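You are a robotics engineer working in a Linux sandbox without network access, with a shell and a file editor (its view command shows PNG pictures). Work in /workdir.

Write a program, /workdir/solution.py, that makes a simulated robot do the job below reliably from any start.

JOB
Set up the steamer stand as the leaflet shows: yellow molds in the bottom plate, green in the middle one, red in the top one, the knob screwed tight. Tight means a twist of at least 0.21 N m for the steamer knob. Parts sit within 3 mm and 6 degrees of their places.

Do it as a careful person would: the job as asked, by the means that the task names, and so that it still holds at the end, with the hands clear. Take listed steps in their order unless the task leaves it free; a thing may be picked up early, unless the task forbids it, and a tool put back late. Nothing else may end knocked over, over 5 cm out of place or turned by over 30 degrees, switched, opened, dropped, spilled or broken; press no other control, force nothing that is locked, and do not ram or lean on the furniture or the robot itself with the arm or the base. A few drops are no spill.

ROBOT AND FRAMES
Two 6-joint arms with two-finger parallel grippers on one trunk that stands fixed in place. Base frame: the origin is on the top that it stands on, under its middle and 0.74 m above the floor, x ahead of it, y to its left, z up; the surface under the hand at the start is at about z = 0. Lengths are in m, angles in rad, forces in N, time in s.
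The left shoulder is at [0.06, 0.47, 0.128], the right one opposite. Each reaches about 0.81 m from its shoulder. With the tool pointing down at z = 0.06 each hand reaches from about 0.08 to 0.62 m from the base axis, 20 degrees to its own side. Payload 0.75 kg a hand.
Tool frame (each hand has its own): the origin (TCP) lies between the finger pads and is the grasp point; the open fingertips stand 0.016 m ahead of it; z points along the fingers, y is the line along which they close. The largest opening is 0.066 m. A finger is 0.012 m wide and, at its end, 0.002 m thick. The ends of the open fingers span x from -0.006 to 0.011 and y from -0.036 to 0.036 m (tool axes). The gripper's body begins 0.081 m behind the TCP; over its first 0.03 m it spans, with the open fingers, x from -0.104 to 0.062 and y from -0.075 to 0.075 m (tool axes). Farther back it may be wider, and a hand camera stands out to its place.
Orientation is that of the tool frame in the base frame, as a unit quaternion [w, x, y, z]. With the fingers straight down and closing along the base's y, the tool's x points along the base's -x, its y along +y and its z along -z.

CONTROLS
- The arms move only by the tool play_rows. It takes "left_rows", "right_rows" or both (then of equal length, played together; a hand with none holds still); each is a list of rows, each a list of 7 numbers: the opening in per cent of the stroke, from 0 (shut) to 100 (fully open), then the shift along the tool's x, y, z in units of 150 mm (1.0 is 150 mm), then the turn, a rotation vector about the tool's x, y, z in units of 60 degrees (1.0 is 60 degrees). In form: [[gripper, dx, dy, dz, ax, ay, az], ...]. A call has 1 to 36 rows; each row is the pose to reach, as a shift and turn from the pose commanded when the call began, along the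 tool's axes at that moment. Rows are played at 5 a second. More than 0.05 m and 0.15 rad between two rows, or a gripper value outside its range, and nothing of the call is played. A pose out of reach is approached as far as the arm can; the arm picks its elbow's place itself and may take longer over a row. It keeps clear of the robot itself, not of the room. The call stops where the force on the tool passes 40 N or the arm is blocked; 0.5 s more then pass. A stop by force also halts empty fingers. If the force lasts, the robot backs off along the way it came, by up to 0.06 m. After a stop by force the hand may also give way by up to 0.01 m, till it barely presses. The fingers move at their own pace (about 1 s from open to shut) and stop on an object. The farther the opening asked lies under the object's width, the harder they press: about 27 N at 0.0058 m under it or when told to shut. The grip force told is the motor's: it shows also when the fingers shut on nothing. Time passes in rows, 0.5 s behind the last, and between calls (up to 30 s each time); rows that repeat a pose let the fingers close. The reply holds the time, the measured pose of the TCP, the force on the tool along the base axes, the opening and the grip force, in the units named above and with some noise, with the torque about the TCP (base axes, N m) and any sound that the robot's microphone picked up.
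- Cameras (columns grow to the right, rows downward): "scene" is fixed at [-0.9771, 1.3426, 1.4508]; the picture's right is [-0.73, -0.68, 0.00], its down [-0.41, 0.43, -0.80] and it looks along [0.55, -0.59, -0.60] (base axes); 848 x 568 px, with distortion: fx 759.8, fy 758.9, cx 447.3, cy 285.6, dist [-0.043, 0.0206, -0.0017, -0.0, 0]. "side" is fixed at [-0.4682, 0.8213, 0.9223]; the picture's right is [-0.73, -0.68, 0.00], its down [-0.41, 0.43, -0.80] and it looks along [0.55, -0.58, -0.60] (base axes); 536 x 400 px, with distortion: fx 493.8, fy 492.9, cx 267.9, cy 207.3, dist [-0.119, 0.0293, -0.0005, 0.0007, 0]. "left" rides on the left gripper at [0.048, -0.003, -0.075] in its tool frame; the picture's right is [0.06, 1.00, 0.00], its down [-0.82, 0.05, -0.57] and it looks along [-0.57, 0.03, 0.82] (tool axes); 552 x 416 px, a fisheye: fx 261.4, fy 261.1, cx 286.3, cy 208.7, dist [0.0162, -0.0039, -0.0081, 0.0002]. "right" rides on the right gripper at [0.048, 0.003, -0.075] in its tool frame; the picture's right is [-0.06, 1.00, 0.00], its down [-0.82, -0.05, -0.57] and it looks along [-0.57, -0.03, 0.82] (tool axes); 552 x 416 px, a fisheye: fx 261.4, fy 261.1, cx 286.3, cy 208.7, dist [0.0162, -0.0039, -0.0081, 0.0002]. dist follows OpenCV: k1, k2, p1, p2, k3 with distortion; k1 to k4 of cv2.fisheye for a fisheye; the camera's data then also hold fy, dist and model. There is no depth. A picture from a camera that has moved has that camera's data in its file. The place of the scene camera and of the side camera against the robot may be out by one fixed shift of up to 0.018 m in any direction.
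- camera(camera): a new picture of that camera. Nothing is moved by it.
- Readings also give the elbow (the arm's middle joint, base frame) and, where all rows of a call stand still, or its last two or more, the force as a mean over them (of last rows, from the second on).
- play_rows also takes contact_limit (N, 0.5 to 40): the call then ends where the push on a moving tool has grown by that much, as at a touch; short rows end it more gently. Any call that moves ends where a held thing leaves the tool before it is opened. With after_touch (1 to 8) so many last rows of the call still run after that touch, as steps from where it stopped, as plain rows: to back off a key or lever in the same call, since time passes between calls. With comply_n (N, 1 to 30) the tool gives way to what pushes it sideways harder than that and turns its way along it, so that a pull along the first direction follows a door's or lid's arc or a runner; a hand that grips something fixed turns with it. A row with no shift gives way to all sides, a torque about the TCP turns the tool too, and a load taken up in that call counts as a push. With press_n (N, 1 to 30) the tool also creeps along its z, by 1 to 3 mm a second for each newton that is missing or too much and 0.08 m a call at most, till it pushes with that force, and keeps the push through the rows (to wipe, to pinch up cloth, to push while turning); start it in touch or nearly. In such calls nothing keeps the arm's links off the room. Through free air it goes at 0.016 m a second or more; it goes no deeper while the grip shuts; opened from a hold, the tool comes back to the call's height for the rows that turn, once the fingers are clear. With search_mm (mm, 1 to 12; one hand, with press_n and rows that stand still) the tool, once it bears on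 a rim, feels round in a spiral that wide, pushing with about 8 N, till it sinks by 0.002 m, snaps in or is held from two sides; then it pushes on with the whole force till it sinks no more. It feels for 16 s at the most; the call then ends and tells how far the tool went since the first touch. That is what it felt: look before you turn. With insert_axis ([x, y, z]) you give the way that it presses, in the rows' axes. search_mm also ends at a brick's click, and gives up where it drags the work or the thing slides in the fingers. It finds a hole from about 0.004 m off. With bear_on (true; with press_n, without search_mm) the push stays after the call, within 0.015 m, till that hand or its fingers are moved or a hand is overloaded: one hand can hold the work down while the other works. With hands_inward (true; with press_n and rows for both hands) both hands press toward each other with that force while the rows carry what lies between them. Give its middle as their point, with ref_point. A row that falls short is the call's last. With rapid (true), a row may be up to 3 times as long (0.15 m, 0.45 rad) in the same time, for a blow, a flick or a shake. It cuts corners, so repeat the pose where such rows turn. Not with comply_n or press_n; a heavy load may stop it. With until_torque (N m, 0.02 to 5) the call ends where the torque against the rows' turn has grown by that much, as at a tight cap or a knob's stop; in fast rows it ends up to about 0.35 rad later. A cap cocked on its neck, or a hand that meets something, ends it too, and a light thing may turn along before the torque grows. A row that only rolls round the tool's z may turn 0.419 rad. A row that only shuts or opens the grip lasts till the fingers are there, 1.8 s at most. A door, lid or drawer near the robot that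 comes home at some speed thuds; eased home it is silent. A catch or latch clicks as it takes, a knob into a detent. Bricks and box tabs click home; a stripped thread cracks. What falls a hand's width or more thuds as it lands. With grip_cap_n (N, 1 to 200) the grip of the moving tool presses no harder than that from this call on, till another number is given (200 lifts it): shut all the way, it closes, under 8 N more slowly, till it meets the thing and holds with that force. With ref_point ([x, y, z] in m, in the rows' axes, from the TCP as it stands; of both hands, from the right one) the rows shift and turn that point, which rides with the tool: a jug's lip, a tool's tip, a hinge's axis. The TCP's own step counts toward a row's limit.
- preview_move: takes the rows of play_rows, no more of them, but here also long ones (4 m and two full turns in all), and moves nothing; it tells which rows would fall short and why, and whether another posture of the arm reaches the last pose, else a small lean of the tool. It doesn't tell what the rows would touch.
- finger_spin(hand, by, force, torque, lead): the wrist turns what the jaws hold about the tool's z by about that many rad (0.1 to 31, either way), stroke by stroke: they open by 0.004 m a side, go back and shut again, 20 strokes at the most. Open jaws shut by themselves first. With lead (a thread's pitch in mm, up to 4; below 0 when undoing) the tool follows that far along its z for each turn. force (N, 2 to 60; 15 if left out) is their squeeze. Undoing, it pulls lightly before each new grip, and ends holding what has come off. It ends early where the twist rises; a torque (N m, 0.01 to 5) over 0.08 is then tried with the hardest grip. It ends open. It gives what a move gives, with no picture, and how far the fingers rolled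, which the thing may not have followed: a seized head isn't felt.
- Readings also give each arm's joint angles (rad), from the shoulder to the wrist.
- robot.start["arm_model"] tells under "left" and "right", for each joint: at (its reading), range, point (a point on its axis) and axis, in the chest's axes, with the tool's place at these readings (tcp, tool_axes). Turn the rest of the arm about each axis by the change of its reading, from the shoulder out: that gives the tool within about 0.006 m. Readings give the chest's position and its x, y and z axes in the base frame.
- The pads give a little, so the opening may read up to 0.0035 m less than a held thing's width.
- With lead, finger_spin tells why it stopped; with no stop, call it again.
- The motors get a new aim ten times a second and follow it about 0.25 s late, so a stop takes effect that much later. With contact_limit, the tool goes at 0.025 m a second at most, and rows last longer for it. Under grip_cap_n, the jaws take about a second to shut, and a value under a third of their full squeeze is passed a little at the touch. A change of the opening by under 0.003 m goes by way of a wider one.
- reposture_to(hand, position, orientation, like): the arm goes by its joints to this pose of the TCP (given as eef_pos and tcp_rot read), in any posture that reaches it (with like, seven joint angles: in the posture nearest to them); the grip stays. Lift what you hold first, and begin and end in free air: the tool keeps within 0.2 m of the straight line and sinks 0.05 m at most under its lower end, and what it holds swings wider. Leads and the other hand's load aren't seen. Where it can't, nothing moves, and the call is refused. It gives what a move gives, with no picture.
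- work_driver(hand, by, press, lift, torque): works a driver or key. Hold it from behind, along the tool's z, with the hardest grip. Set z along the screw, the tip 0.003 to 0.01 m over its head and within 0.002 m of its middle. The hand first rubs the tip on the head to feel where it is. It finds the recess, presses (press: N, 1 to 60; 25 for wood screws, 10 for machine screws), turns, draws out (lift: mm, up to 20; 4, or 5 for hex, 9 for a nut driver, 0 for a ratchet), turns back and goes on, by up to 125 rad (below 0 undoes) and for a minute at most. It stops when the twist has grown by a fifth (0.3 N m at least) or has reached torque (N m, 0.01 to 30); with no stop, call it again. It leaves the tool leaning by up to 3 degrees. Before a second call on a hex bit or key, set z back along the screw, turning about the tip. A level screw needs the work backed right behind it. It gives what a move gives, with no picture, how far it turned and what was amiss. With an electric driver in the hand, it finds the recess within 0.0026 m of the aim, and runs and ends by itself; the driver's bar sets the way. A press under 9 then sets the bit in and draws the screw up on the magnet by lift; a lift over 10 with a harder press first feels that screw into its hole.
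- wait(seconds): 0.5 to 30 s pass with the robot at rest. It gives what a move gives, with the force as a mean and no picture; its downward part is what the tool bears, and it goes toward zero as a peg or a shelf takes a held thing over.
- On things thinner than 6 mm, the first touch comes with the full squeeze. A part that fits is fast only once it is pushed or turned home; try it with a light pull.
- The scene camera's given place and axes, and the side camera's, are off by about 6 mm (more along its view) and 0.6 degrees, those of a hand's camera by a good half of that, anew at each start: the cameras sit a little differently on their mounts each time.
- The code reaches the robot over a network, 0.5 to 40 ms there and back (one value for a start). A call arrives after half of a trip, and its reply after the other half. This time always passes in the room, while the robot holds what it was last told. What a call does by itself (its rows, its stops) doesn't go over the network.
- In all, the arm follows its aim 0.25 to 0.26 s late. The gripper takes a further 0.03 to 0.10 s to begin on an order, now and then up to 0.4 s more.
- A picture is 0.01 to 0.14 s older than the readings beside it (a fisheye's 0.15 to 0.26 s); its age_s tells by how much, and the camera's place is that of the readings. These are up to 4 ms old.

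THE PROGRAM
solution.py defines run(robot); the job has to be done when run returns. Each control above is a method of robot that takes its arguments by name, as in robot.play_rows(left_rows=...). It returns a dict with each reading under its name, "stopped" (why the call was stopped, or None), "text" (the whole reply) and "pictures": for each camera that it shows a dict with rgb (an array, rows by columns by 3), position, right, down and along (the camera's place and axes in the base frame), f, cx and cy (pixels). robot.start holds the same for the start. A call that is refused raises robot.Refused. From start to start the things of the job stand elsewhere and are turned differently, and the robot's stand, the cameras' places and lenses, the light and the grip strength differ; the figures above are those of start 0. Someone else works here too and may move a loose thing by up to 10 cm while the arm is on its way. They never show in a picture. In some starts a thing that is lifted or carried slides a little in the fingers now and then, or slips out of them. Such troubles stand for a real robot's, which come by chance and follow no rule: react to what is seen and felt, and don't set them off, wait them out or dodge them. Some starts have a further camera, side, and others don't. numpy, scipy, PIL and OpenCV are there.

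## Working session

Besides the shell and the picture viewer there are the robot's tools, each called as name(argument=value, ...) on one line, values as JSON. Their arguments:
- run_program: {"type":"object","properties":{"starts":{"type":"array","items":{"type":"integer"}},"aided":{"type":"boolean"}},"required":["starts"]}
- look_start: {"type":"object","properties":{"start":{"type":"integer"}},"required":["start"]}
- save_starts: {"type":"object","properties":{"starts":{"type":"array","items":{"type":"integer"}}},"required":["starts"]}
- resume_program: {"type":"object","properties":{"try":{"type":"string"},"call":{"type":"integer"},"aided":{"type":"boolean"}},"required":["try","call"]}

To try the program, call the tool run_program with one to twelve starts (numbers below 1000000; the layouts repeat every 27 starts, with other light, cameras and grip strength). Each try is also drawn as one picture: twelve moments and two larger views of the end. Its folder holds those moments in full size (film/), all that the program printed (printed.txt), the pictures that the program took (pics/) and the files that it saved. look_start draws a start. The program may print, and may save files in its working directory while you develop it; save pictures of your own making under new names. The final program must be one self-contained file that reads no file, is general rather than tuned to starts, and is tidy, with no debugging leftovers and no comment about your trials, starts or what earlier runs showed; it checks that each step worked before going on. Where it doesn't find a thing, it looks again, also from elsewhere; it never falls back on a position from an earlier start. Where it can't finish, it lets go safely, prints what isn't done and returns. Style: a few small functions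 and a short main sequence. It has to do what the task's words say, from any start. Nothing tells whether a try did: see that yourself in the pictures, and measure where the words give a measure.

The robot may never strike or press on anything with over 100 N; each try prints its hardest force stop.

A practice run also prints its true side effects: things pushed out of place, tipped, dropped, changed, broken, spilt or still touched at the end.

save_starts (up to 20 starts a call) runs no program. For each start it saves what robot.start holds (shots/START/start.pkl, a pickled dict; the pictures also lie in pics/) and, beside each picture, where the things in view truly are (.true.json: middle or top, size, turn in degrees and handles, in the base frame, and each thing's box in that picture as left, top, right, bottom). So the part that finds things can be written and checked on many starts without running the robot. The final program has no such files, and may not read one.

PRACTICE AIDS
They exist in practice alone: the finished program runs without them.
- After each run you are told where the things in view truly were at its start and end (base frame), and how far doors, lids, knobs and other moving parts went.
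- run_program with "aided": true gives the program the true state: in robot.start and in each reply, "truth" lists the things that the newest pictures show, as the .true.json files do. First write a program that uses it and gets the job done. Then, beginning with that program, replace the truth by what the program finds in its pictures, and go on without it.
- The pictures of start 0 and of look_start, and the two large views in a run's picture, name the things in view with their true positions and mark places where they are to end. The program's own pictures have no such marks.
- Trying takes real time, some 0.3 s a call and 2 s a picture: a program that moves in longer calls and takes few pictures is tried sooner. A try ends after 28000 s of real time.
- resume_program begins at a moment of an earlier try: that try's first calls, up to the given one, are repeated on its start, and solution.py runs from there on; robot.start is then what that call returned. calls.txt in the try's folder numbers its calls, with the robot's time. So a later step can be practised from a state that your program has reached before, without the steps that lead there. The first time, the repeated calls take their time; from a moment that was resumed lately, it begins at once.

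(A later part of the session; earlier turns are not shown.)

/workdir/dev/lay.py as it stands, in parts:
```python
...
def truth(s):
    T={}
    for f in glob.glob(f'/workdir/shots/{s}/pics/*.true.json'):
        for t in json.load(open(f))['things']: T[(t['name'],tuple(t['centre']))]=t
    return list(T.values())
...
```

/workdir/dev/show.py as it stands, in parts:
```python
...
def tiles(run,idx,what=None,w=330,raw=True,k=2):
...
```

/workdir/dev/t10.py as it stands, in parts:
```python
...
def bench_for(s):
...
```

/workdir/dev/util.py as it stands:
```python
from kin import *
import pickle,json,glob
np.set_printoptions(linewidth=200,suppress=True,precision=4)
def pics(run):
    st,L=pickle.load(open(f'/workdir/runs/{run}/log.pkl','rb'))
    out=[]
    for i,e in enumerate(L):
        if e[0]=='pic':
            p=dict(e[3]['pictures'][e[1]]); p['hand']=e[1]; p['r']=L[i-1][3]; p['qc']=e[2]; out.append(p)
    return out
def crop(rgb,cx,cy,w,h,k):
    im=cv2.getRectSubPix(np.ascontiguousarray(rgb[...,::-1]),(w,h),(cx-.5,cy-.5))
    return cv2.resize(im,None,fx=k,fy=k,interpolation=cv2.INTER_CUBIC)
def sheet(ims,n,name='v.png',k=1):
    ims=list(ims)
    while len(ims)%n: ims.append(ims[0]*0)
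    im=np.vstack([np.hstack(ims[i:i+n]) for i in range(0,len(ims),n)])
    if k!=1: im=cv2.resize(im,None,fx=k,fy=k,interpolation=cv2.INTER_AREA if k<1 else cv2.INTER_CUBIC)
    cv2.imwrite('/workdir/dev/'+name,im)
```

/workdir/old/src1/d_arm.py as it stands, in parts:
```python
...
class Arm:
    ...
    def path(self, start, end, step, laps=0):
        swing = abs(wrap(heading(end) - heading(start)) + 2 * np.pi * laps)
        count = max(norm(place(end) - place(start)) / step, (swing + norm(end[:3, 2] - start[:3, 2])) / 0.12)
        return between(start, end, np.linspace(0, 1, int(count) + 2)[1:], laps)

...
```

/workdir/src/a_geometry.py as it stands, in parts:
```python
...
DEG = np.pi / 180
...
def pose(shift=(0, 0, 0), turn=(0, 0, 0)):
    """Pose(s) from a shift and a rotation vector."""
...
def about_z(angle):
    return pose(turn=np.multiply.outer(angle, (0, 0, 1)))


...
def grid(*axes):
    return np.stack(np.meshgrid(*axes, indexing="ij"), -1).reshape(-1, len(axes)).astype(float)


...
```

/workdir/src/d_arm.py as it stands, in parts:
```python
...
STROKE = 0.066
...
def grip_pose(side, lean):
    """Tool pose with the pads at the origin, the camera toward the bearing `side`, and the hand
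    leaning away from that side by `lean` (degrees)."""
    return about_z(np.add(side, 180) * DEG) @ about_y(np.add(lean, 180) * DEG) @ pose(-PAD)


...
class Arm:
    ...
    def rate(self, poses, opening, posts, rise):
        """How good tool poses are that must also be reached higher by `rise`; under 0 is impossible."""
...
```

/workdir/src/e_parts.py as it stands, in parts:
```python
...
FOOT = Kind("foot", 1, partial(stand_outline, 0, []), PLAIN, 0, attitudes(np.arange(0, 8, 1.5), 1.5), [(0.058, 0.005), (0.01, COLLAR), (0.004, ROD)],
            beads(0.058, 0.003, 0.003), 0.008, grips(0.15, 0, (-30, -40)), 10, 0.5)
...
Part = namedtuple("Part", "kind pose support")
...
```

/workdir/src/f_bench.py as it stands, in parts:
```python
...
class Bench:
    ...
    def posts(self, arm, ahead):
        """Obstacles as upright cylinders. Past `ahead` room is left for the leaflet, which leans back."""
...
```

```bash
cd /workdir && cat src/g_steps.py
```

```text
# ---------------------------------------------------------------- handling

SWING = 5.6                                             # rad that the wrist turns the knob at a time
TIGHT = 0.21                                            # N m


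def plan(bench, arm, part, goal):
    """The grip (tool pose in the part's axes) that serves best both where the part lies and at the
    goal, the goal turned to suit it, and whether there is room for it."""
    kind, turns = part.kind, sweep(rz=np.arange(0, 360, part.kind.period))
    take, put = [np.array([arm.rate(T @ turns @ grip, opening, bench.posts(arm, T[0, 3] + kind.posts[0][0] + 0.02), HOVER)
                           for grip in kind.grips])
                 for T, opening in ((part.pose, bench.gape(part)), (up(0.004) @ goal, kind.width + 0.01))]
    worst = np.minimum(take.max(1), put.max(1))
    choice = np.argmax(2 * worst + take.max(1) + put.max(1) - 2 * kind.grips[:, 2, 2])
    trace('plan', kind.name, choice, take[choice].max().round(2), put[choice].max().round(2))
    turn = turns[take[choice].argmax()]
    return turn @ kind.grips[choice], goal @ turns[put[choice].argmax()] @ inv(turn), worst[choice] > 0


def pick(bench, arm, part, goal):
    """Take a part up. Gives the goal, turned as it suits the grip."""
    bench.use(arm).grip = STROKE
    for _ in range(5):
        grip, turned_goal, possible = plan(bench, arm, part, goal)
        before, part = part, bench.look_again(arm, part, grip)
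        like = part.pose @ sweep(rz=np.arange(0, 360, part.kind.period))
        part = part._replace(pose=like[norm(turn_of(inv(before.pose) @ like), axis=1).argmin()])
        if possible and part.support and agree(before.pose @ grip, part.pose @ grip, 0.008, 10):
            break
    else:
        raise Trouble(f"there is no sure way to grip the {part.kind.name}")
    arm.grip = bench.gape(part)
    bench.go(arm, up(HOVER - 0.01) @ part.pose @ grip)
    arm.settle(part.pose @ grip)
    arm.grasp(part.kind)
    bench.forget(part)
    outward = (place(part.pose) - arm.shoulder) * (1, 1, 0)
    clear_of_base = pose(outward * max(0, (BASE + 0.02 + part.kind.posts[0][0]) / norm(outward) - 1))
    if not bench.bears(part):
        arm.vacated = clear_of_base @ part.pose
    arm.load, arm.held = part, inv(arm.tool) @ part.pose
    arm.move(up(0.03) @ clear_of_base @ arm.tool)
    if part.kind is not FOOT:
        look_in_hand(arm)
    return turned_goal


def let_go(arm):
    """Open, and rise clear of the part."""
    arm.load = None
    arm.set_grip(min(STROKE, arm.opening + 0.012))
    arm.move(up(HOVER) @ arm.tool)


def set_down(bench, arm, spot):
    turned, posts = spot @ sweep(rz=range(0, 360, 10)), bench.posts(arm, spot[0, 3] + 0.04)
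    goal = turned[arm.rate(up(0.004) @ turned @ inv(arm.held), arm.opening + 0.01, posts, HOVER).argmax()]
    bench.go(arm, up(0.02) @ goal @ inv(arm.held))
    bench.loose.append(arm.load._replace(pose=goal))
    arm.load = None
    arm.sink(goal @ inv(arm.held), np.arange(-0.012, 0.005, 0.004))
    let_go(arm)


def thread(bench, arm, kind, underside):
    """Fetch a part and get the rod's tip into its bore. Gives the tool's pose at the entry."""
    entry = inv(bench.stand) @ pick(bench, arm, bench.find(kind), bench.stand @ up(ROD + underside))
    for radius, count in ((0.001, 0), (0.0018, 6), (0.0034, 10)):
        middle = up(0.02) @ bench.stand @ entry
        beside = middle @ inv(arm.held) @ sweep(y=(-100, 100) if kind is PLATE else (-50, 50))
        beside = beside[arm.rate(beside, kind.width, bench.posts(arm, 0), 0).argmax()] @ arm.held
        bench.sight_stand([look_in_hand(bench.go(arm, T @ inv(arm.held))) for T in (beside, middle)], turns=0)
        for nudge in [(0, 0, 0), *ring(radius, 0, count)[:, :3]]:
            goal = pose(nudge) @ bench.stand @ entry @ inv(arm.held)
            arm.settle(up(0.005) @ goal, 0.0005)
            inside = arm.sink(goal, (0.002, 0.006, 0.01), 0.0045)
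            trace('peck', np.round(nudge, 4), inside, ((place(arm.tool) - place(goal)) * 1000).round(1), arm.reply[arm.name + '_force'])
            if inside:
                arm.load = None
                return goal
    raise Trouble(f"the {kind.name} does not go onto the rod")


def free_hands(bench):
    """After trouble: rise clear, and put back whatever is still held."""
    for arm in bench.arms:
        if arm.load and arm.opening > arm.load.kind.width / 3:
            arm.move(up(0.02) @ arm.tool)
        elif arm.adrift or not arm.grip:
            let_go(arm)
        if arm.adrift:
            arm.anchor()
        if arm.load:
            set_down(bench, arm, arm.vacated)


# ---------------------------------------------------------------- steps

def wake(bench):
    """Calibrate the hand cameras."""
    for arm in bench.arms:
        if not any(bench.lookout(arm, number).calibrate() for number in (1, 0, 4)):
            raise Trouble(f"the {arm.name} camera does not show the fingertips")


def true_up(bench):
    """Find the joints' zero errors: with them the foot stands level and at one place in every picture."""
    bench.loose = []
    foot = bench.find(FOOT)
    seen = [[(arm.angles, inv(arm.tool) @ part.pose) for view in bench.circle(arm, foot.pose, 7)
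             for part in spot([view], FOOT, around(foot.pose, 0, 80, 4))[-1:]] for arm in bench.arms]
    if min(map(len, seen)) < 4:
        raise Trouble("the foot is not seen well enough")

    def misfit(x):
        terms = []
        for arm, offsets, pairs in zip(bench.arms, (x[:6], x[6:12]), seen):
            q, feet = map(np.array, zip(*pairs))
            feet = arm.forward(q + offsets) @ feet
            drift = place(arm.forward(q + offsets) - arm.forward(q)).mean(0)
            terms += [(place(feet) - (*x[12:], 0)) / (0.001, 0.001, 0.002), feet[:, :2, 2] / 0.006,
                      drift / 0.006, offsets / (0.04, 0.03, 0.03, 0.1, 0.06, 0.04)]
        return np.concatenate([term.ravel() for term in terms])

    rough = least_squares(misfit, np.r_[np.zeros(12), foot.pose[:2, 3]], loss="soft_l1")
    result = least_squares(misfit, rough.x, loss="cauchy")
    trace('offsets', (result.x[:12] / DEG).round(1), result.x[12:], [len(s) for s in seen], np.percentile(abs(result.fun), (50, 75, 90)).round(2))
    if np.percentile(abs(result.fun), 75) > 2:
        raise Trouble("the pictures of the foot disagree")
    bench.left.offsets, bench.right.offsets, middle = np.split(result.x, (6, 12))
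    bench.loose = [foot._replace(pose=pose((*middle, 0)))]


def place_foot(bench):
    """Have the foot stand on bare table where both arms work well; it is moved only if need be."""
    bench.stand = None
    foot, views = bench.find(FOOT), bench.survey()
    spots = around(foot.pose, 0, 250, 5)
    rim = apply(spots, np.vstack([ring(r, 0.005, 24)[:, :3] for r in (0.03, 0.055, 0.068)]))
    taken = np.max([view.sample(np.float32(view.like[..., PLAIN] < 0.5) * view.open, view.project(rim)) for view in views], 0)
    faults = [gap(spots, pose(bench.left.shoulder)) - 0.473, gap(spots, pose(bench.right.shoulder)) - 0.553,
              0.24 - spots[:, 0, 3], taken.mean(1)]
    faults += [0.08 + part.kind.posts[0][0] - gap(spots, part.pose) for part in bench.loose if part is not foot]
    goal = spots[(np.clip(faults, 0, None).sum(0) + 0.1 * gap(spots, foot.pose)).argmin()]
    trace('foot to', goal)
    if gap(goal, foot.pose) > 0.012:
        set_down(bench, bench.left, pick(bench, bench.left, foot, goal))
        foot = bench.find(FOOT)
    bench.forget(foot)
    x, y = bench.right.shoulder[:2] - foot.pose[:2, 3]
    bench.bearing = np.arctan2(y, x)                    # one hole of each plate faces the right arm
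    bench.stand = pose(place(foot.pose)) @ about_z(bench.bearing)


def line_up(bench):
    """Turn the top plate, if need be, until its holes stand over those of the others."""
    arm = bench.left
    for _ in range(5):
        bench.find_stand(arm)
        error = wrap(bench.bearing - heading(bench.stand), 120 * DEG)
        trace('line', error / DEG)
        if abs(error) < (4 if bench.plates == 1 else 2.3) * DEG:
            bench.bearing -= error / bench.plates
            return
        plate = Part(PLATE, bench.stand @ up(deck(bench.plates) + 0.006), 1)
        grip, arm.grip = plan(bench, arm, plate, plate.pose)[0], bench.gape(plate)
        bench.go(arm, up(HOVER) @ plate.pose @ grip).settle(plate.pose @ grip)
        arm.grasp(PLATE)
        bench.sight_stand([arm.look()], 24)
        arm.move(plate.pose @ about_z(wrap(bench.bearing - heading(bench.stand), 120 * DEG)) @ grip)
        let_go(arm)
    raise Trouble("the plates do not line up")


def add_plate(bench, tier):
    arm, depth = bench.left, ROD + 0.003 - deck(tier)
    if not bench.plates:
        place_foot(bench)
    if bench.plates < tier:
        bench.find_stand(arm)
        entry = thread(bench, arm, PLATE, 0.003)
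        bench.plates, bench.filled = tier, []
        down = arm.sink(entry, [*np.arange(0.018, depth - 0.004, 0.008), depth], 0.008)
        trace('down', down, ((place(arm.tool) - place(up(-depth) @ entry)) * 1000).round(1), arm.reply[arm.name + '_force'])
        let_go(arm)
    line_up(bench)


def add_mold(bench, kind, hole):
    arm = bench.right
    seat = inv(bench.stand) @ pick(bench, arm, bench.find(kind), bench.seats()[hole])
    bench.sight_stand([look_in_hand(bench.go(arm, up(HOVER) @ bench.stand @ seat @ inv(arm.held)))], 6)
    goal = bench.stand @ seat @ inv(arm.held)
    bench.go(arm, up(0.025) @ goal).settle(up(0.018) @ goal)
    down = arm.sink(goal, (-0.01, -0.004))
    trace('down', down, ((place(arm.tool) - place(goal)) * 1000).round(1))
    let_go(arm)
    views = bench.peer(arm, goal)
    bench.sight_stand(views, 12)
    mold = locate(views, kind, bench.seats()[hole])
    trace('seated', kind.name, mold.pose, 'off', fmt(inv(bench.seats()[hole]) @ mold.pose), round(mold.support, 2))
    off = inv(bench.seats()[hole]) @ mold.pose
    if mold.support < 0.2 or norm(off[:2, 3]) > 0.005 or off[2, 3] + kind.posts[0][0] * tilt(off) > 0.005:
        raise Trouble(f"the {kind.name} does not sit in its hole")
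    bench.filled.append(hole)


def fill_plate(bench, kind):
    bench.inspect(bench.right)
    for hole in (2, 1, 0):
        if hole not in bench.filled:
            add_mold(bench, kind, hole)
    bench.inspect(bench.right)
    if len(bench.filled) < 3:
        raise Trouble(f"a {kind.name} has left its hole")
    line_up(bench)


def grip_knob(bench, arm, aside, force):
    """Grip the knob from straight above, the wrist wound back and its axis so far aside, and bear down
    so that the foot does not spin."""
    def over(T):
        q = arm.joints(pose(place(T)) @ up(0.006) @ about_y(np.pi))
        return arm.forward(np.r_[q[:5], -SWING / 2]) @ pose((-aside, 0, 0))

    guess = bench.stand @ up(KNOB_HEIGHT)
    bench.go(arm, up(HOVER) @ over(guess)).move(over(guess))
    knob = locate([arm.look()], CAP, guess)
    trace('again', 'knob', knob.pose, knob.support)
    if knob.support < 0.15:
        raise Trouble("the knob is not on the rod")
    bench.stand[:2, 3] = knob.pose[:2, 3]
    arm.settle(over(knob.pose), 0.0007)
    arm.grasp(CAP)
    arm.bear_down(force)


def run_down(bench, arm):
    """Turn the knob by one swing of the wrist. Tells whether it has come up against the hub."""
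    grip_knob(bench, arm, 0, 12)
    with suppress(Trouble):
        arm.play(arm.command @ about_z(np.linspace(0, SWING, 29)), until_torque=0.18)
    seated = arm.adrift or arm.reply[arm.name + "_moment"][2] > 0.24
    trace('swing', arm.reply['stopped'], arm.reply['left_moment'], arm.reply['left_force'])
    free_hands(bench)
    return seated


def tighten(bench, arm):
    """Turn the knob on slowly. Gives the twist that it has borne, less the wrist's own friction."""
    friction, torques = np.mean([arm.twist() for _ in range(5)][1:]), [0, 0, 0]
    grip_knob(bench, arm, 0.003, 17)
    while np.mean(torques[-4:]) < 1.7 * TIGHT and len(torques) < 20:
        torques.append(arm.twist() - friction)
    trace('torques', friction, np.round(torques[3:], 2), arm.reply['left_force'], arm.opening)
    free_hands(bench)
    return np.convolve(torques, np.ones(4) / 4).max()


def add_knob(bench):
    knob = locate([bench.find_stand(bench.right)], CAP, bench.stand @ up(KNOB_HEIGHT))
    trace('on rod', 'knob', knob.pose, knob.support)
    if knob.support < 0.25:
        thread(bench, bench.right, CAP, 0.028)
        let_go(bench.right)
    bench.find_stand(bench.left)
    if not any(run_down(bench, bench.left) and tighten(bench, bench.left) > 1.25 * TIGHT for _ in range(10)):
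        raise Trouble("the knob does not get tight")


def park(bench):
    for arm in bench.arms:
        bench.lookout(arm)
```

```bash
cd /workdir && cat tr.sh sum.sh && ./tr.sh 027_start142 0 60 | cut -c1-220
```

```text
#!/bin/sh
awk -v a=$2 -v b=$3 '$1>=a && $1<=b' /workdir/runs/$1/trace.txt | grep -vE " seen |^END|${4:-XXX}" | sed 's/in hand \([a-z ]*\)\[.*slid/in hand \1 slid/; s/seated.*off/seated off/; s/ mold//' | tr -s ' ' | cut -c1-130
#!/bin/sh
date; for d in /workdir/runs/$1*; do echo $(basename $d) $(grep TROUBLE $d/trace.txt | cut -d' ' -f1 | uniq); grep -E "CRASH|Error" $d/trace.txt | cut -c1-170; grep -E "END p|END  k" $d/trace.txt | cut -c5- | tr '\n' ' '; grep "END  m" $d/trace.txt | tr ';' '\n' | grep -vE "r(38|39|40|41|42) z(32|33|77|78|122|123) t[01]$" | tr '\n' ';'; echo; echo ' line' $(grep ' line ' $d/trace.txt | awk '{printf "%.0f ",$3}'); grep torques $d/trace.txt | tr -s ' '; done
10 TROUBLE the right hand has no room
31 offsets [-1. 0.4 -0.2 4. 0.3 0.3 0.5 0.1 0.3 -1.9 -0.3 2.6] [ 0.1974 -0.0467] [7, 7] [0.64 1.28 2.94]
35 foot to [242.4 33.3 0. ] t[0. 0.] h-0.0
35 plan foot 0 0.99 0.98
37 again foot [198.2 -47.2 0.4] t[-0. 0.1] h-0.0 0.57
38 stand 0 [164.2 18.6 -2. ] t[ 0.2 -0. ] h-109.9 [] 0.56
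38 plan plate 0 0.91 0.98
40 again plate [277. 198.1 12.3] t[-0. 0.1] h60.2 0.92
41 in hand plate slid [ 0.2 -0.6 -0.8] t[-0. 0.] h0.1 [0.86, 0.86, 0.86, 0.86, 0.25, 0.1] 0.0172
42 in hand plate slid [-0.1 0.4 0.1] t[0.1 0.1] h-0.2 [0.79, 0.77, 0.77, 0.77, 0.26, 0.1] 0.0172
43 in hand plate slid [ 0. 0. -0.] t[ 0.1 -0.1] h0.1 [0.75, 0.75, 0.75, 0.75, 0.12, 0.16] 0.0172
43 stand 0 [165.7 16.5 -2. ] t[0. 0.] h-109.9 [] 0.65
43 peck [0 0 0] True [ 0.5 0.2 -8.9] [-0.5, -0.5, 1.4]
43 down True [ 0.5 -0.1 1.3] [0.3, -0.4, 2.6]
44 stand 1 [163.8 19.6 -2.7] t[ 0.5 -0. ] h-110.1 [] 0.55
44 line 0.2151
45 stand 1 [163.8 17.4 -0.4] t[ 0.1 -0.1] h-110.7 [] 0.73
45 shares [0. 0. 0.]
45 plan yellow 6 0.49 0.0
47 again yellow [ 200.2 -195.6 11.9] t[0. 2.1] h-0.5 0.57
47 plan yellow 5 0.74 -0.09
49 again yellow [ 200. -195.2 12.5] t[-0.6 -1.1] h-0.9 0.6
49 plan yellow 5 0.8 -0.09
51 again yellow [ 199.2 -195.2 12.7] t[ 0.5 -0.6] h-0.1 0.54
51 plan yellow 5 0.83 -0.09
53 again yellow [ 198.7 -194.4 12.7] t[ 0.6 -1.8] h0.2 0.58
53 plan yellow 5 0.84 -0.09
55 again yellow [ 199.2 -196. 12.4] t[ 0.1 -0.1] h0.0 0.45
55 TROUBLE there is no sure way to grip the yellow
60 stand 1 [163.9 17.5 -0.9] t[ 0.2 -0. ] h-110.6 [] 0.73
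60 shares [0. 0. 0.]
60 plan yellow 0 0.9 -0.37
```

```bash
cd /workdir && ./tr.sh 027_start147 0 50 | cut -c1-220; ls; ls runs 2>/dev/null | tail -3; cat dev/t10.py
```

```text
12 TROUBLE the left hand has no room
30 TROUBLE the left hand has no room
48 TROUBLE the left hand has no room
build.sh
dev
old
pics
runs
shots
solution.py
src
start0
sum.sh
tr.sh
027_start147
027_start149
027_start159
from lib import *
import lib
from lay import truth
class Rb: preview_move=lambda s,**k:dict(text='every row is in reach' if len(*k.values())<37 else 1/0)
def bench_for(s):
    r=Rb(); r.start=pickle.load(open(f'../shots/{s}/start.pkl','rb')); b=Bench(r); T=truth(s)
    for a in b.arms: a.angles=a.joints(pose((.21,.32*np.sign(a.shoulder[1]),.235))@grip_pose(180,0))
    M=np.mean([t['centre'] for t in T if 'batter' in t['name']],0)
    for t in T:
        c=np.array(t['centre'])
        if 'batter' in t['name']: b.loose.append(Part(MOLDS[0],pose(c,(0,np.sign(c[0]-M[0])*t['tilt']*DEG,0)),1))
        if t['name']=='steamer plate': b.loose.append(Part(PLATE,pose((*c[:2],.013),(0,0,t['yaw']*DEG)),1))
        if t['name']=='steamer knob': b.loose.append(Part(CAP,pose((*c[:2],.038),(0,0,t['yaw']*DEG)),1))
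    return b
if __name__=='__main__':
  lib.trace=lambda *a:print(a[2:],end=' ') if 0 else O.append(a[2:])
  for s,S in ((5,(.24,.05)),(9,(.21,.03)),(10,(.25,.04)),(14,(.237,.032)),(11,(.19,.06)),(7,(.19,.015))):
    b=bench_for(s); b.stand=pose((*S,0),(0,0,np.arctan2(-.47-S[1],.06-S[0]))); b.fitted=[Part(FOOT,np.eye(4),1),Part(PLATE,up(deck(1)),1)]
    t0=time.time(); n=0
    for p in b.loose:
        O=[]
        if p.kind is MOLDS[0]:
            n+=1
            if tilt(p.pose)<.1 and n not in(2,5): continue
        for g in ([b.stand@up(deck(1))@h for h in HOLES] if p.kind is MOLDS[0] else [b.stand@up(.19)]):
            try: plan(b,b.left if p.kind is PLATE else b.right,p,g)
            except Trouble: pass
        print(s,p.kind.name[-5:],place(p.pose)[:2],round(tilt(p.pose)/DEG),[(int(-70+5*o[0] if p.kind is MOLDS[0] else o[0]),float(o[1]),float(o[2])) for o in O])
```

```bash
cd /workdir/dev && cat lib.py ed.py lay.py | head -80; cat > t40.py <<'E'
from t10 import *
b=bench_for(12); b.loose=[]
for arm in b.arms:
  print(arm.name)
  for x in np.arange(.12,.53,.05):
    row=[]
    for y in np.arange(-.2,.21,.05):
        T=pose((x,y,0))
        sides, leans = grid(range(0, 360, 15), (-30, -10, 10)).T
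        back = pose(np.outer(0.08 - 0.0015 * leans, (1, 0, 0)))
        poses = pose((*T[:2, 3], 0.235)) @ about_z(sides * DEG) @ back @ grip_pose(0, leans)
        b.loose=[Part(FOOT,T,1)]
        r = arm.rate(poses, STROKE, b.posts(arm, T[0, 3] + 0.07), 0.01)
        row.append(f'{(r>.8).sum():2d}/{(r>.3).sum():2d}/{(r>0).sum():2d}')
    print(round(x,2),*row)
E
python3 t40.py; python3 - <<'E'
import sys; sys.path.insert(0,'.')
from lay import truth
import numpy as np
for s in range(27):
    for t in truth(s):
        if 'foot' in t['name'] or 'stand' in t['name']: print(s,t['name'],np.round(t['centre'],3))
E
```

```text
import glob,pickle,json,os,time
for _f in sorted(glob.glob('/workdir/src/[a-y]_*.py')): exec(compile(open(_f).read(),_f,'exec'))
from util import crop,sheet
np.set_printoptions(linewidth=200,suppress=True,precision=4)
def canvas(v,k=2,g=.8,mask=False):
    im=(255*(v.lens['rgb'][...,::-1]/255.)**g).astype(np.uint8)
    if mask: im[...,0][v.open==0]=150
    return cv2.resize(im,None,fx=k,fy=k,interpolation=cv2.INTER_CUBIC)
def draw(im,v,model,T,col=(255,0,255)):
    k=im.shape[1]/v.rgb.shape[1]
    for u in xy(v.project(apply(T,v.outline(model,T)[:,:3]))): cv2.circle(im,tuple(np.rint(((u+.5)*k-.5)*16).astype(int).tolist()),12,col,-1,cv2.LINE_AA,4)
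    return im
def cut(im,v,P,w,h=None):
    k=im.shape[1]/v.rgb.shape[1]; return cv2.getRectSubPix(im,(w,h or w),tuple((xy(v.project(np.array(P)))*k).round().tolist()))
def fmt(T): return f'{(place(T)*1000).round(1)} t{(T[:2,2]/DEG).round(1)} h{heading(T)/DEG:.1f}'
def entries(run):
    d=glob.glob(f'/workdir/runs/{run}')[0]; L=pickle.load(open(d+'/views.pkl','rb'))
    F=sorted((f for f in glob.glob(d+'/pics/*.png') if not os.path.basename(f).startswith('000')),key=lambda f:int(os.path.basename(f).split('_')[0]))
    for e,f in zip(L,F): e['file']=f
    return [e for e in L if 'file' in e]
def mk(e):
    v=View(dict(e['lens'],rgb=cv2.imread(e['file'])[...,::-1]),e['tool']@e['mount']); v.e=e; v.tool=e['tool']
    for c in finger_corners(e['opening']): v.hide(apply(e['tool'],c))
    return v
def label(im,s,p=(2,12),k=.4):
    cv2.putText(im,s,p,0,k,(0,0,0),3); cv2.putText(im,s,p,0,k,(255,255,255),1); return im
def xy(c): return np.stack([c.real,c.imag],-1)
def trace(*a): pass
def sub(f,a,b):
    import glob; f=glob.glob(f'/workdir/src/{f}*')[0]
    s=open(f).read(); assert s.count(a)==1,(f,a,s.count(a)); open(f,'w').write(s.replace(a,b))
def between(f,a,b,new):
    import glob; f=glob.glob(f'/workdir/src/{f}*')[0]; s=open(f).read(); i=s.index(a); j=s.index(b,i) if b else len(s); open(f,'w').write(s[:i]+new+s[j:])
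import json,glob,pickle,numpy as np,cv2
def truth(s):
    T={}
    for f in glob.glob(f'/workdir/shots/{s}/pics/*.true.json'):
        for t in json.load(open(f))['things']: T[(t['name'],tuple(t['centre']))]=t
    return list(T.values())
if __name__=='__main__':
  tiles=[]
  for s in range(27):
    im=np.full((230,400,3),255,np.uint8); k=340
    P=lambda x,y:(int(200-y*k),int(228-x*k))
    out=[]
    for t in sorted(truth(s),key=lambda t:-t['size'][0]):
        c=t['centre']; n=t['name']
        if 'board' in n or 'leaf' in n:
            a=np.radians(t['yaw']);R=np.array([[np.cos(a),-np.sin(a)],[np.sin(a),np.cos(a)]])
            pts=[P(*(np.array(c[:2])+R@np.array([i*t['size'][0],j*t['size'][1]])/2)) for i,j in((1,1),(1,-1),(-1,-1),(-1,1))]
            cv2.polylines(im,[np.array(pts)],True,(0,120,200))
        else:
            col=(0,0,255) if t['tilt']>2 else {'batter mold':(0,150,0),'steamer foot':(255,0,0)}.get(n,(0,0,0))
            cv2.circle(im,P(*c[:2]),int(t['size'][0]/2*k),col,1,cv2.LINE_AA)
            if t['tilt']>0: out.append((n[-5:],t['tilt'],c[2]))
    cv2.putText(im,str(s),(2,20),0,.7,(0,0,0));cv2.rectangle(im,(0,0),(399,229),(0,0,0))
    tiles.append(im);print(s,out)
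  tiles.append(tiles[0]*0)
  cv2.imwrite('/workdir/dev/lay.png',np.vstack([np.hstack(tiles[i*4:i*4+4]) for i in range(7)]))
left
0.12  2/ 3/ 3  3/ 6/ 6  7/ 7/ 8 11/11/15 21/30/30 33/37/38 44/50/52 49/56/58 52/60/62
0.17  3/ 3/ 3  4/ 4/ 6  9/11/11 12/13/13 22/36/38 40/44/44 44/52/54 50/57/59 52/59/59
0.22  4/ 4/ 4  4/ 5/ 5 10/10/10 14/16/16 17/33/35 41/45/46 44/51/52 50/57/59 51/58/61
0.27  3/ 4/ 4  5/ 6/ 6  8/10/11 13/15/16 18/27/28 36/45/46 44/50/52 47/55/58 50/58/60
0.32  2/ 3/ 3  4/ 6/ 6  6/ 9/ 9 13/14/14 17/18/18 21/37/37 43/48/49 46/52/55 47/57/61
0.37  0/ 1/ 2  4/ 4/ 4  5/ 6/ 6 10/12/12 15/16/17 19/20/26 28/43/45 45/51/51 46/52/55
0.42  0/ 0/ 0  3/ 3/ 3  5/ 5/ 5  6/ 7/ 7 12/14/14 16/17/17 18/29/31 28/42/46 42/48/48
0.47  0/ 0/ 0  0/ 0/ 1  3/ 4/ 4  5/ 6/ 6  6/ 9/10 12/14/15 16/17/17 20/20/28 21/38/40
0.52  0/ 0/ 0  0/ 0/ 0  0/ 2/ 2  4/ 4/ 4  5/ 5/ 5  7/ 9/10 12/14/14 15/17/17 18/18/18
right
0.12 52/60/62 49/56/58 44/50/52 33/37/38 21/30/30 11/11/15  7/ 7/ 8  3/ 6/ 6  2/ 3/ 3
0.17 52/59/59 50/57/59 44/52/54 40/44/44 22/36/38 12/13/13  9/11/11  4/ 4/ 6  3/ 3/ 3
0.22 51/58/61 50/57/59 44/51/52 41/45/46 17/33/35 14/16/16 10/10/10  4/ 5/ 5  4/ 4/ 4
0.27 50/58/60 47/55/58 44/50/52 36/45/46 18/27/28 13/15/16  8/10/11  5/ 6/ 6  3/ 4/ 4
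0.32 47/57/61 46/52/55 43/48/49 21/37/37 17/18/18 13/14/14  6/ 9/ 9  4/ 6/ 6  2/ 3/ 3
0.37 46/52/55 45/51/51 28/43/46 19/20/26 15/16/17 10/12/12  5/ 6/ 7  4/ 4/ 5  0/ 1/ 2
0.42 42/48/48 28/42/46 18/29/31 16/17/17 12/14/14  6/ 7/ 7  5/ 5/ 5  3/ 3/ 3  0/ 0/ 0
0.47 21/38/40 20/20/28 16/17/17 12/14/15  6/ 9/10  5/ 6/ 6  3/ 4/ 4  0/ 0/ 1  0/ 0/ 0
0.52 18/18/18 15/17/17 12/14/14  7/ 9/10  5/ 5/ 5  4/ 4/ 4  0/ 2/ 2  0/ 0/ 0  0/ 0/ 0
0 steamer foot [0.223 0.068 0.091]
0 steamer stand leaflet [ 0.586 -0.038  0.133]
1 steamer foot [0.206 0.064 0.091]
1 steamer stand leaflet [0.556 0.072 0.133]
2 steamer foot [0.241 0.049 0.091]
2 steamer stand leaflet [ 0.595 -0.06   0.133]
3 steamer foot [ 0.262 -0.001  0.091]
3 steamer stand leaflet [0.605 0.03  0.133]
4 steamer foot [0.176 0.076 0.091]
4 steamer stand leaflet [0.567 0.016 0.133]
5 steamer foot [0.303 0.082 0.091]
6 steamer foot [0.245 0.051 0.091]
6 steamer stand leaflet [0.538 0.024 0.133]
7 steamer foot [ 0.197 -0.049  0.091]
7 steamer stand leaflet [0.606 0.004 0.133]
8 steamer foot [0.391 0.038 0.091]
9 steamer foot [ 0.319 -0.005  0.091]
10 steamer foot [ 0.349 -0.003  0.091]
10 steamer stand leaflet [0.612 0.043 0.133]
11 steamer foot [0.149 0.068 0.091]
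11 steamer stand leaflet [0.608 0.03  0.133]
12 steamer foot [ 0.407 -0.057  0.091]
12 steamer stand leaflet [ 0.609 -0.044  0.133]
13 steamer foot [0.388 0.033 0.091]
14 steamer foot [0.237 0.032 0.091]
14 steamer stand leaflet [0.553 0.054 0.133]
15 steamer foot [0.158 0.048 0.091]
16 steamer foot [ 0.358 -0.009  0.091]
16 steamer stand leaflet [0.612 0.021 0.133]
17 steamer foot [0.319 0.012 0.091]
17 steamer stand leaflet [ 0.59  -0.007  0.133]
18 steamer foot [0.27  0.029 0.091]
18 steamer stand leaflet [0.561 0.055 0.133]
19 steamer foot [0.381 0.074 0.091]
20 steamer foot [0.204 0.01  0.091]
20 steamer stand leaflet [0.605 0.03  0.133]
21 steamer foot [0.252 0.047 0.091]
21 steamer stand leaflet [0.609 0.015 0.133]
22 steamer foot [0.344 0.046 0.091]
22 steamer stand leaflet [0.607 0.004 0.133]
23 steamer foot [ 0.357 -0.031  0.091]
23 steamer stand leaflet [ 0.608 -0.066  0.133]
24 steamer foot [0.193 0.055 0.091]
25 steamer foot [0.153 0.06  0.091]
25 steamer stand leaflet [0.605 0.03  0.133]
26 steamer foot [0.285 0.004 0.091]
26 steamer stand leaflet [0.613 0.032 0.133]
```

```bash
cd /workdir && head -12 runs/027_start142/trace.txt | cut -c1-150; grep -n "seen foot" runs/027_start142/trace.txt | head; head -8 runs/027_start147/trace.txt | cut -c1-150; cat dev/show.py; cat dev/log.py; ls runs/027_start142
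```

```text
3 seen foot [270.2 323.8  18.3] t[ 7.5 -4.4] h-0.3 0.58
10 TROUBLE the right hand has no room
14 seen plate [395.3 251.3  13.5] t[0.8 3.1] h1.4 0.9
14 seen plate [267.1 174.4  22.2] t[2.1 3.8] h-58.7 0.96
14 seen plate [263.3 322.2  11.7] t[1.6 4.1] h-58.6 1.0
14 seen plate [258.8 179.4  17.2] t[3.  2.7] h-59.0 0.94
14 seen plate [255.5 326.9  10.2] t[3.  3.4] h-58.8 0.95
14 seen plate [386.8 255.6   7.5] t[2.8 3.5] h1.2 0.97
14 seen knob [ 340.7 -411.3   29.2] t[ 0.5 -3.2] h-18.5 0.92
14 seen yellow mold [ 407.9 -266.8   12. ] t[-0.  0.] h0.0 0.57
14 seen yellow mold [ 339.4 -337.3   11.2] t[-1.8 -9.4] h-0.4 0.72
14 seen green mold [ 409.2 -336.4   14.9] t[-0.  0.] h0.0 0.53
1:3 seen foot [270.2 323.8  18.3] t[ 7.5 -4.4] h-0.3 0.58
25:17 seen foot [255.7 314.8  21.7] t[-0.  -0.2] h-0.0 0.51
26:17 seen foot [180.8 -64.3  14.7] t[4.2 4.8] h-0.6 0.59
6 seen foot [417.5 -58.    4.4] t[ 0.1 -0. ] h0.0 0.54
12 TROUBLE the left hand has no room
16 seen plate [466.9 321.7  13.5] t[-0.3  0.5] h-56.4 0.87
16 seen plate [240.1 399.4  12.3] t[-0.2  0.7] h47.3 0.84
16 seen plate [466.1 325.5  14. ] t[-0.1  0.4] h-56.4 0.95
16 seen plate [198.5 193.8  12.2] t[-8.   0.3] h10.9 0.98
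16 seen knob [ 338.  -437.8   41.2] t[1.4 0.3] h25.8 0.93
16 seen yellow mold [ 398.2 -296.4   17.5] t[-3.4 10.5] h-0.1 0.78
from lib import *
import sys
K={k.name:k for k in (FOOT,PLATE,CAP,*MOLDS)}
def tiles(run,idx,what=None,w=330,raw=True,k=2):
    E=entries(run); ims=[]
    for i in idx:
        v=mk(E[i]); im=canvas(v,k); a=im.copy(); P=None
        for tag,name,T in E[i]['marks']:
            if name is None or (what and tag not in what): continue
            draw(im,v,K[name].model if name in K else partial(stand_outline,name,[]),T); P=place(T) if name in K else place(T@up(deck(name))) if P is None else P
        if w==0: ims+=[label(im,f'{i}',k=.8,p=(2,25))]; continue
        if raw: ims.append(label(cut(a,v,P,w),f'{run} {i}'))
        ims.append(label(cut(im,v,P,w),f'{i}'))
    return ims
if __name__=='__main__':
    sheet(tiles(sys.argv[1],map(int,sys.argv[2:]),w=0,k=1.25),2)
import pickle,sys,time
LOG=[]
def _save(): pickle.dump(LOG,open('views.pkl','wb'))
def _picture(self):
    r=self.robot.camera(camera=self.name); p=r['pictures'][self.name]; self.truth=r.get('truth')
    f=sys._getframe(2)
    LOG.append(dict(lens={k:v for k,v in p.items() if k!='rgb'},hand=self.name,tool=self.tool,mount=self.mount,opening=self.opening,truth=self.truth,tag=f.f_code.co_name,t=self.reply['t'],load=self.load and self.load.kind.name,held=self.held,marks=[],offsets=self.offsets))
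    _save()
    return p
Arm.picture=_picture
def fmt(T): return f'{(place(T)*1000).round(1)} t{(T[:2,2]/DEG).round(1)}{"" if T[2,2]>0 else "INV"} h{heading(T)/DEG:.1f}'
np.set_printoptions(linewidth=200,suppress=True,precision=4,legacy='1.25')
TR=open('trace.txt','w')
def trace(*a):
    if LOG:
        for x in a:
            if isinstance(x,np.ndarray) and x.shape==(4,4): LOG[-1]['marks'].append((a[0],a[1] if isinstance(a[1],(str,int)) else None,x)); _save()
    print(len(LOG)-1,*[fmt(x) if isinstance(x,np.ndarray) and x.shape==(4,4) else round(float(x),4) if isinstance(x,(float,np.floating)) else x for x in a],file=TR,flush=True)
def verdict(robot):
    T={}
    for c in ('scene','left','right'):
        for t in robot.camera(camera=c).get('truth') or []: T[t['name'],tuple(t['centre'])]=t
        if not T: return
    T=list(T.values()); F=[t for t in T if t['name']=='steamer foot'][0]; c0=np.array([*F['centre'][:2],0])
    for n in ('steamer foot','steamer plate','batter mold','steamer knob'):
        print('END',n[-5:],*[f"r{1000*np.hypot(*(t['centre']-c0)[:2]):.0f} z{1000*t['centre'][2]:.0f} t{t['tilt']}"+(f" y{t['yaw']%(120 if 'pl' in n else 360):.0f}" if 'mold' not in n else '')+';' for t in sorted(T,key=lambda t:t['centre'][2]) if t['name']==n],file=TR,flush=True)
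PLAYS=[]; _play=Arm.play
def play(self,commands,**o):
    q0=self.angles.copy(); c0=self.joints(self.command)
    try: _play(self,commands,**o)
    finally: PLAYS.append(dict(hand=self.name,q0=q0,c0=c0,c=self.joints(commands),q=self.angles,load=self.load and self.load.kind.name,tag=[sys._getframe(i).f_code.co_name for i in (1,2,3,4)],reply={k:v for k,v in self.reply.items() if k not in('truth','pictures')},view=len(LOG),want=getattr(self,'want',None),sag=self.sag.copy(),offsets=self.offsets))
_follow=Arm.follow
def follow(self,q,**o): self.want=q[-1]; _follow(self,q,**o)
Arm.play=play; Arm.follow=follow
_run=run
def run(robot):
    try: _run(robot)
    except Exception as e:
        import traceback; trace('CRASH',traceback.format_exc()[-900:] if not isinstance(e,Trouble) else e)
    verdict(robot); pickle.dump(PLAYS,open('plays.pkl','wb')); trace('cpu',time.process_time())
calls.txt
film
film.png
pics
plays.pkl
printed.txt
solution.py
trace.txt
views.pkl
```

```bash
cd /workdir/dev && python3 - <<'E'
from show import *
sheet(tiles('027_start142',[3,17],w=0,k=1.25)+tiles('027_start147',[6],w=0,k=1.25)+tiles('027_start142',[38],w=0,k=1.25),2)
E
```

```text
(no output)
```

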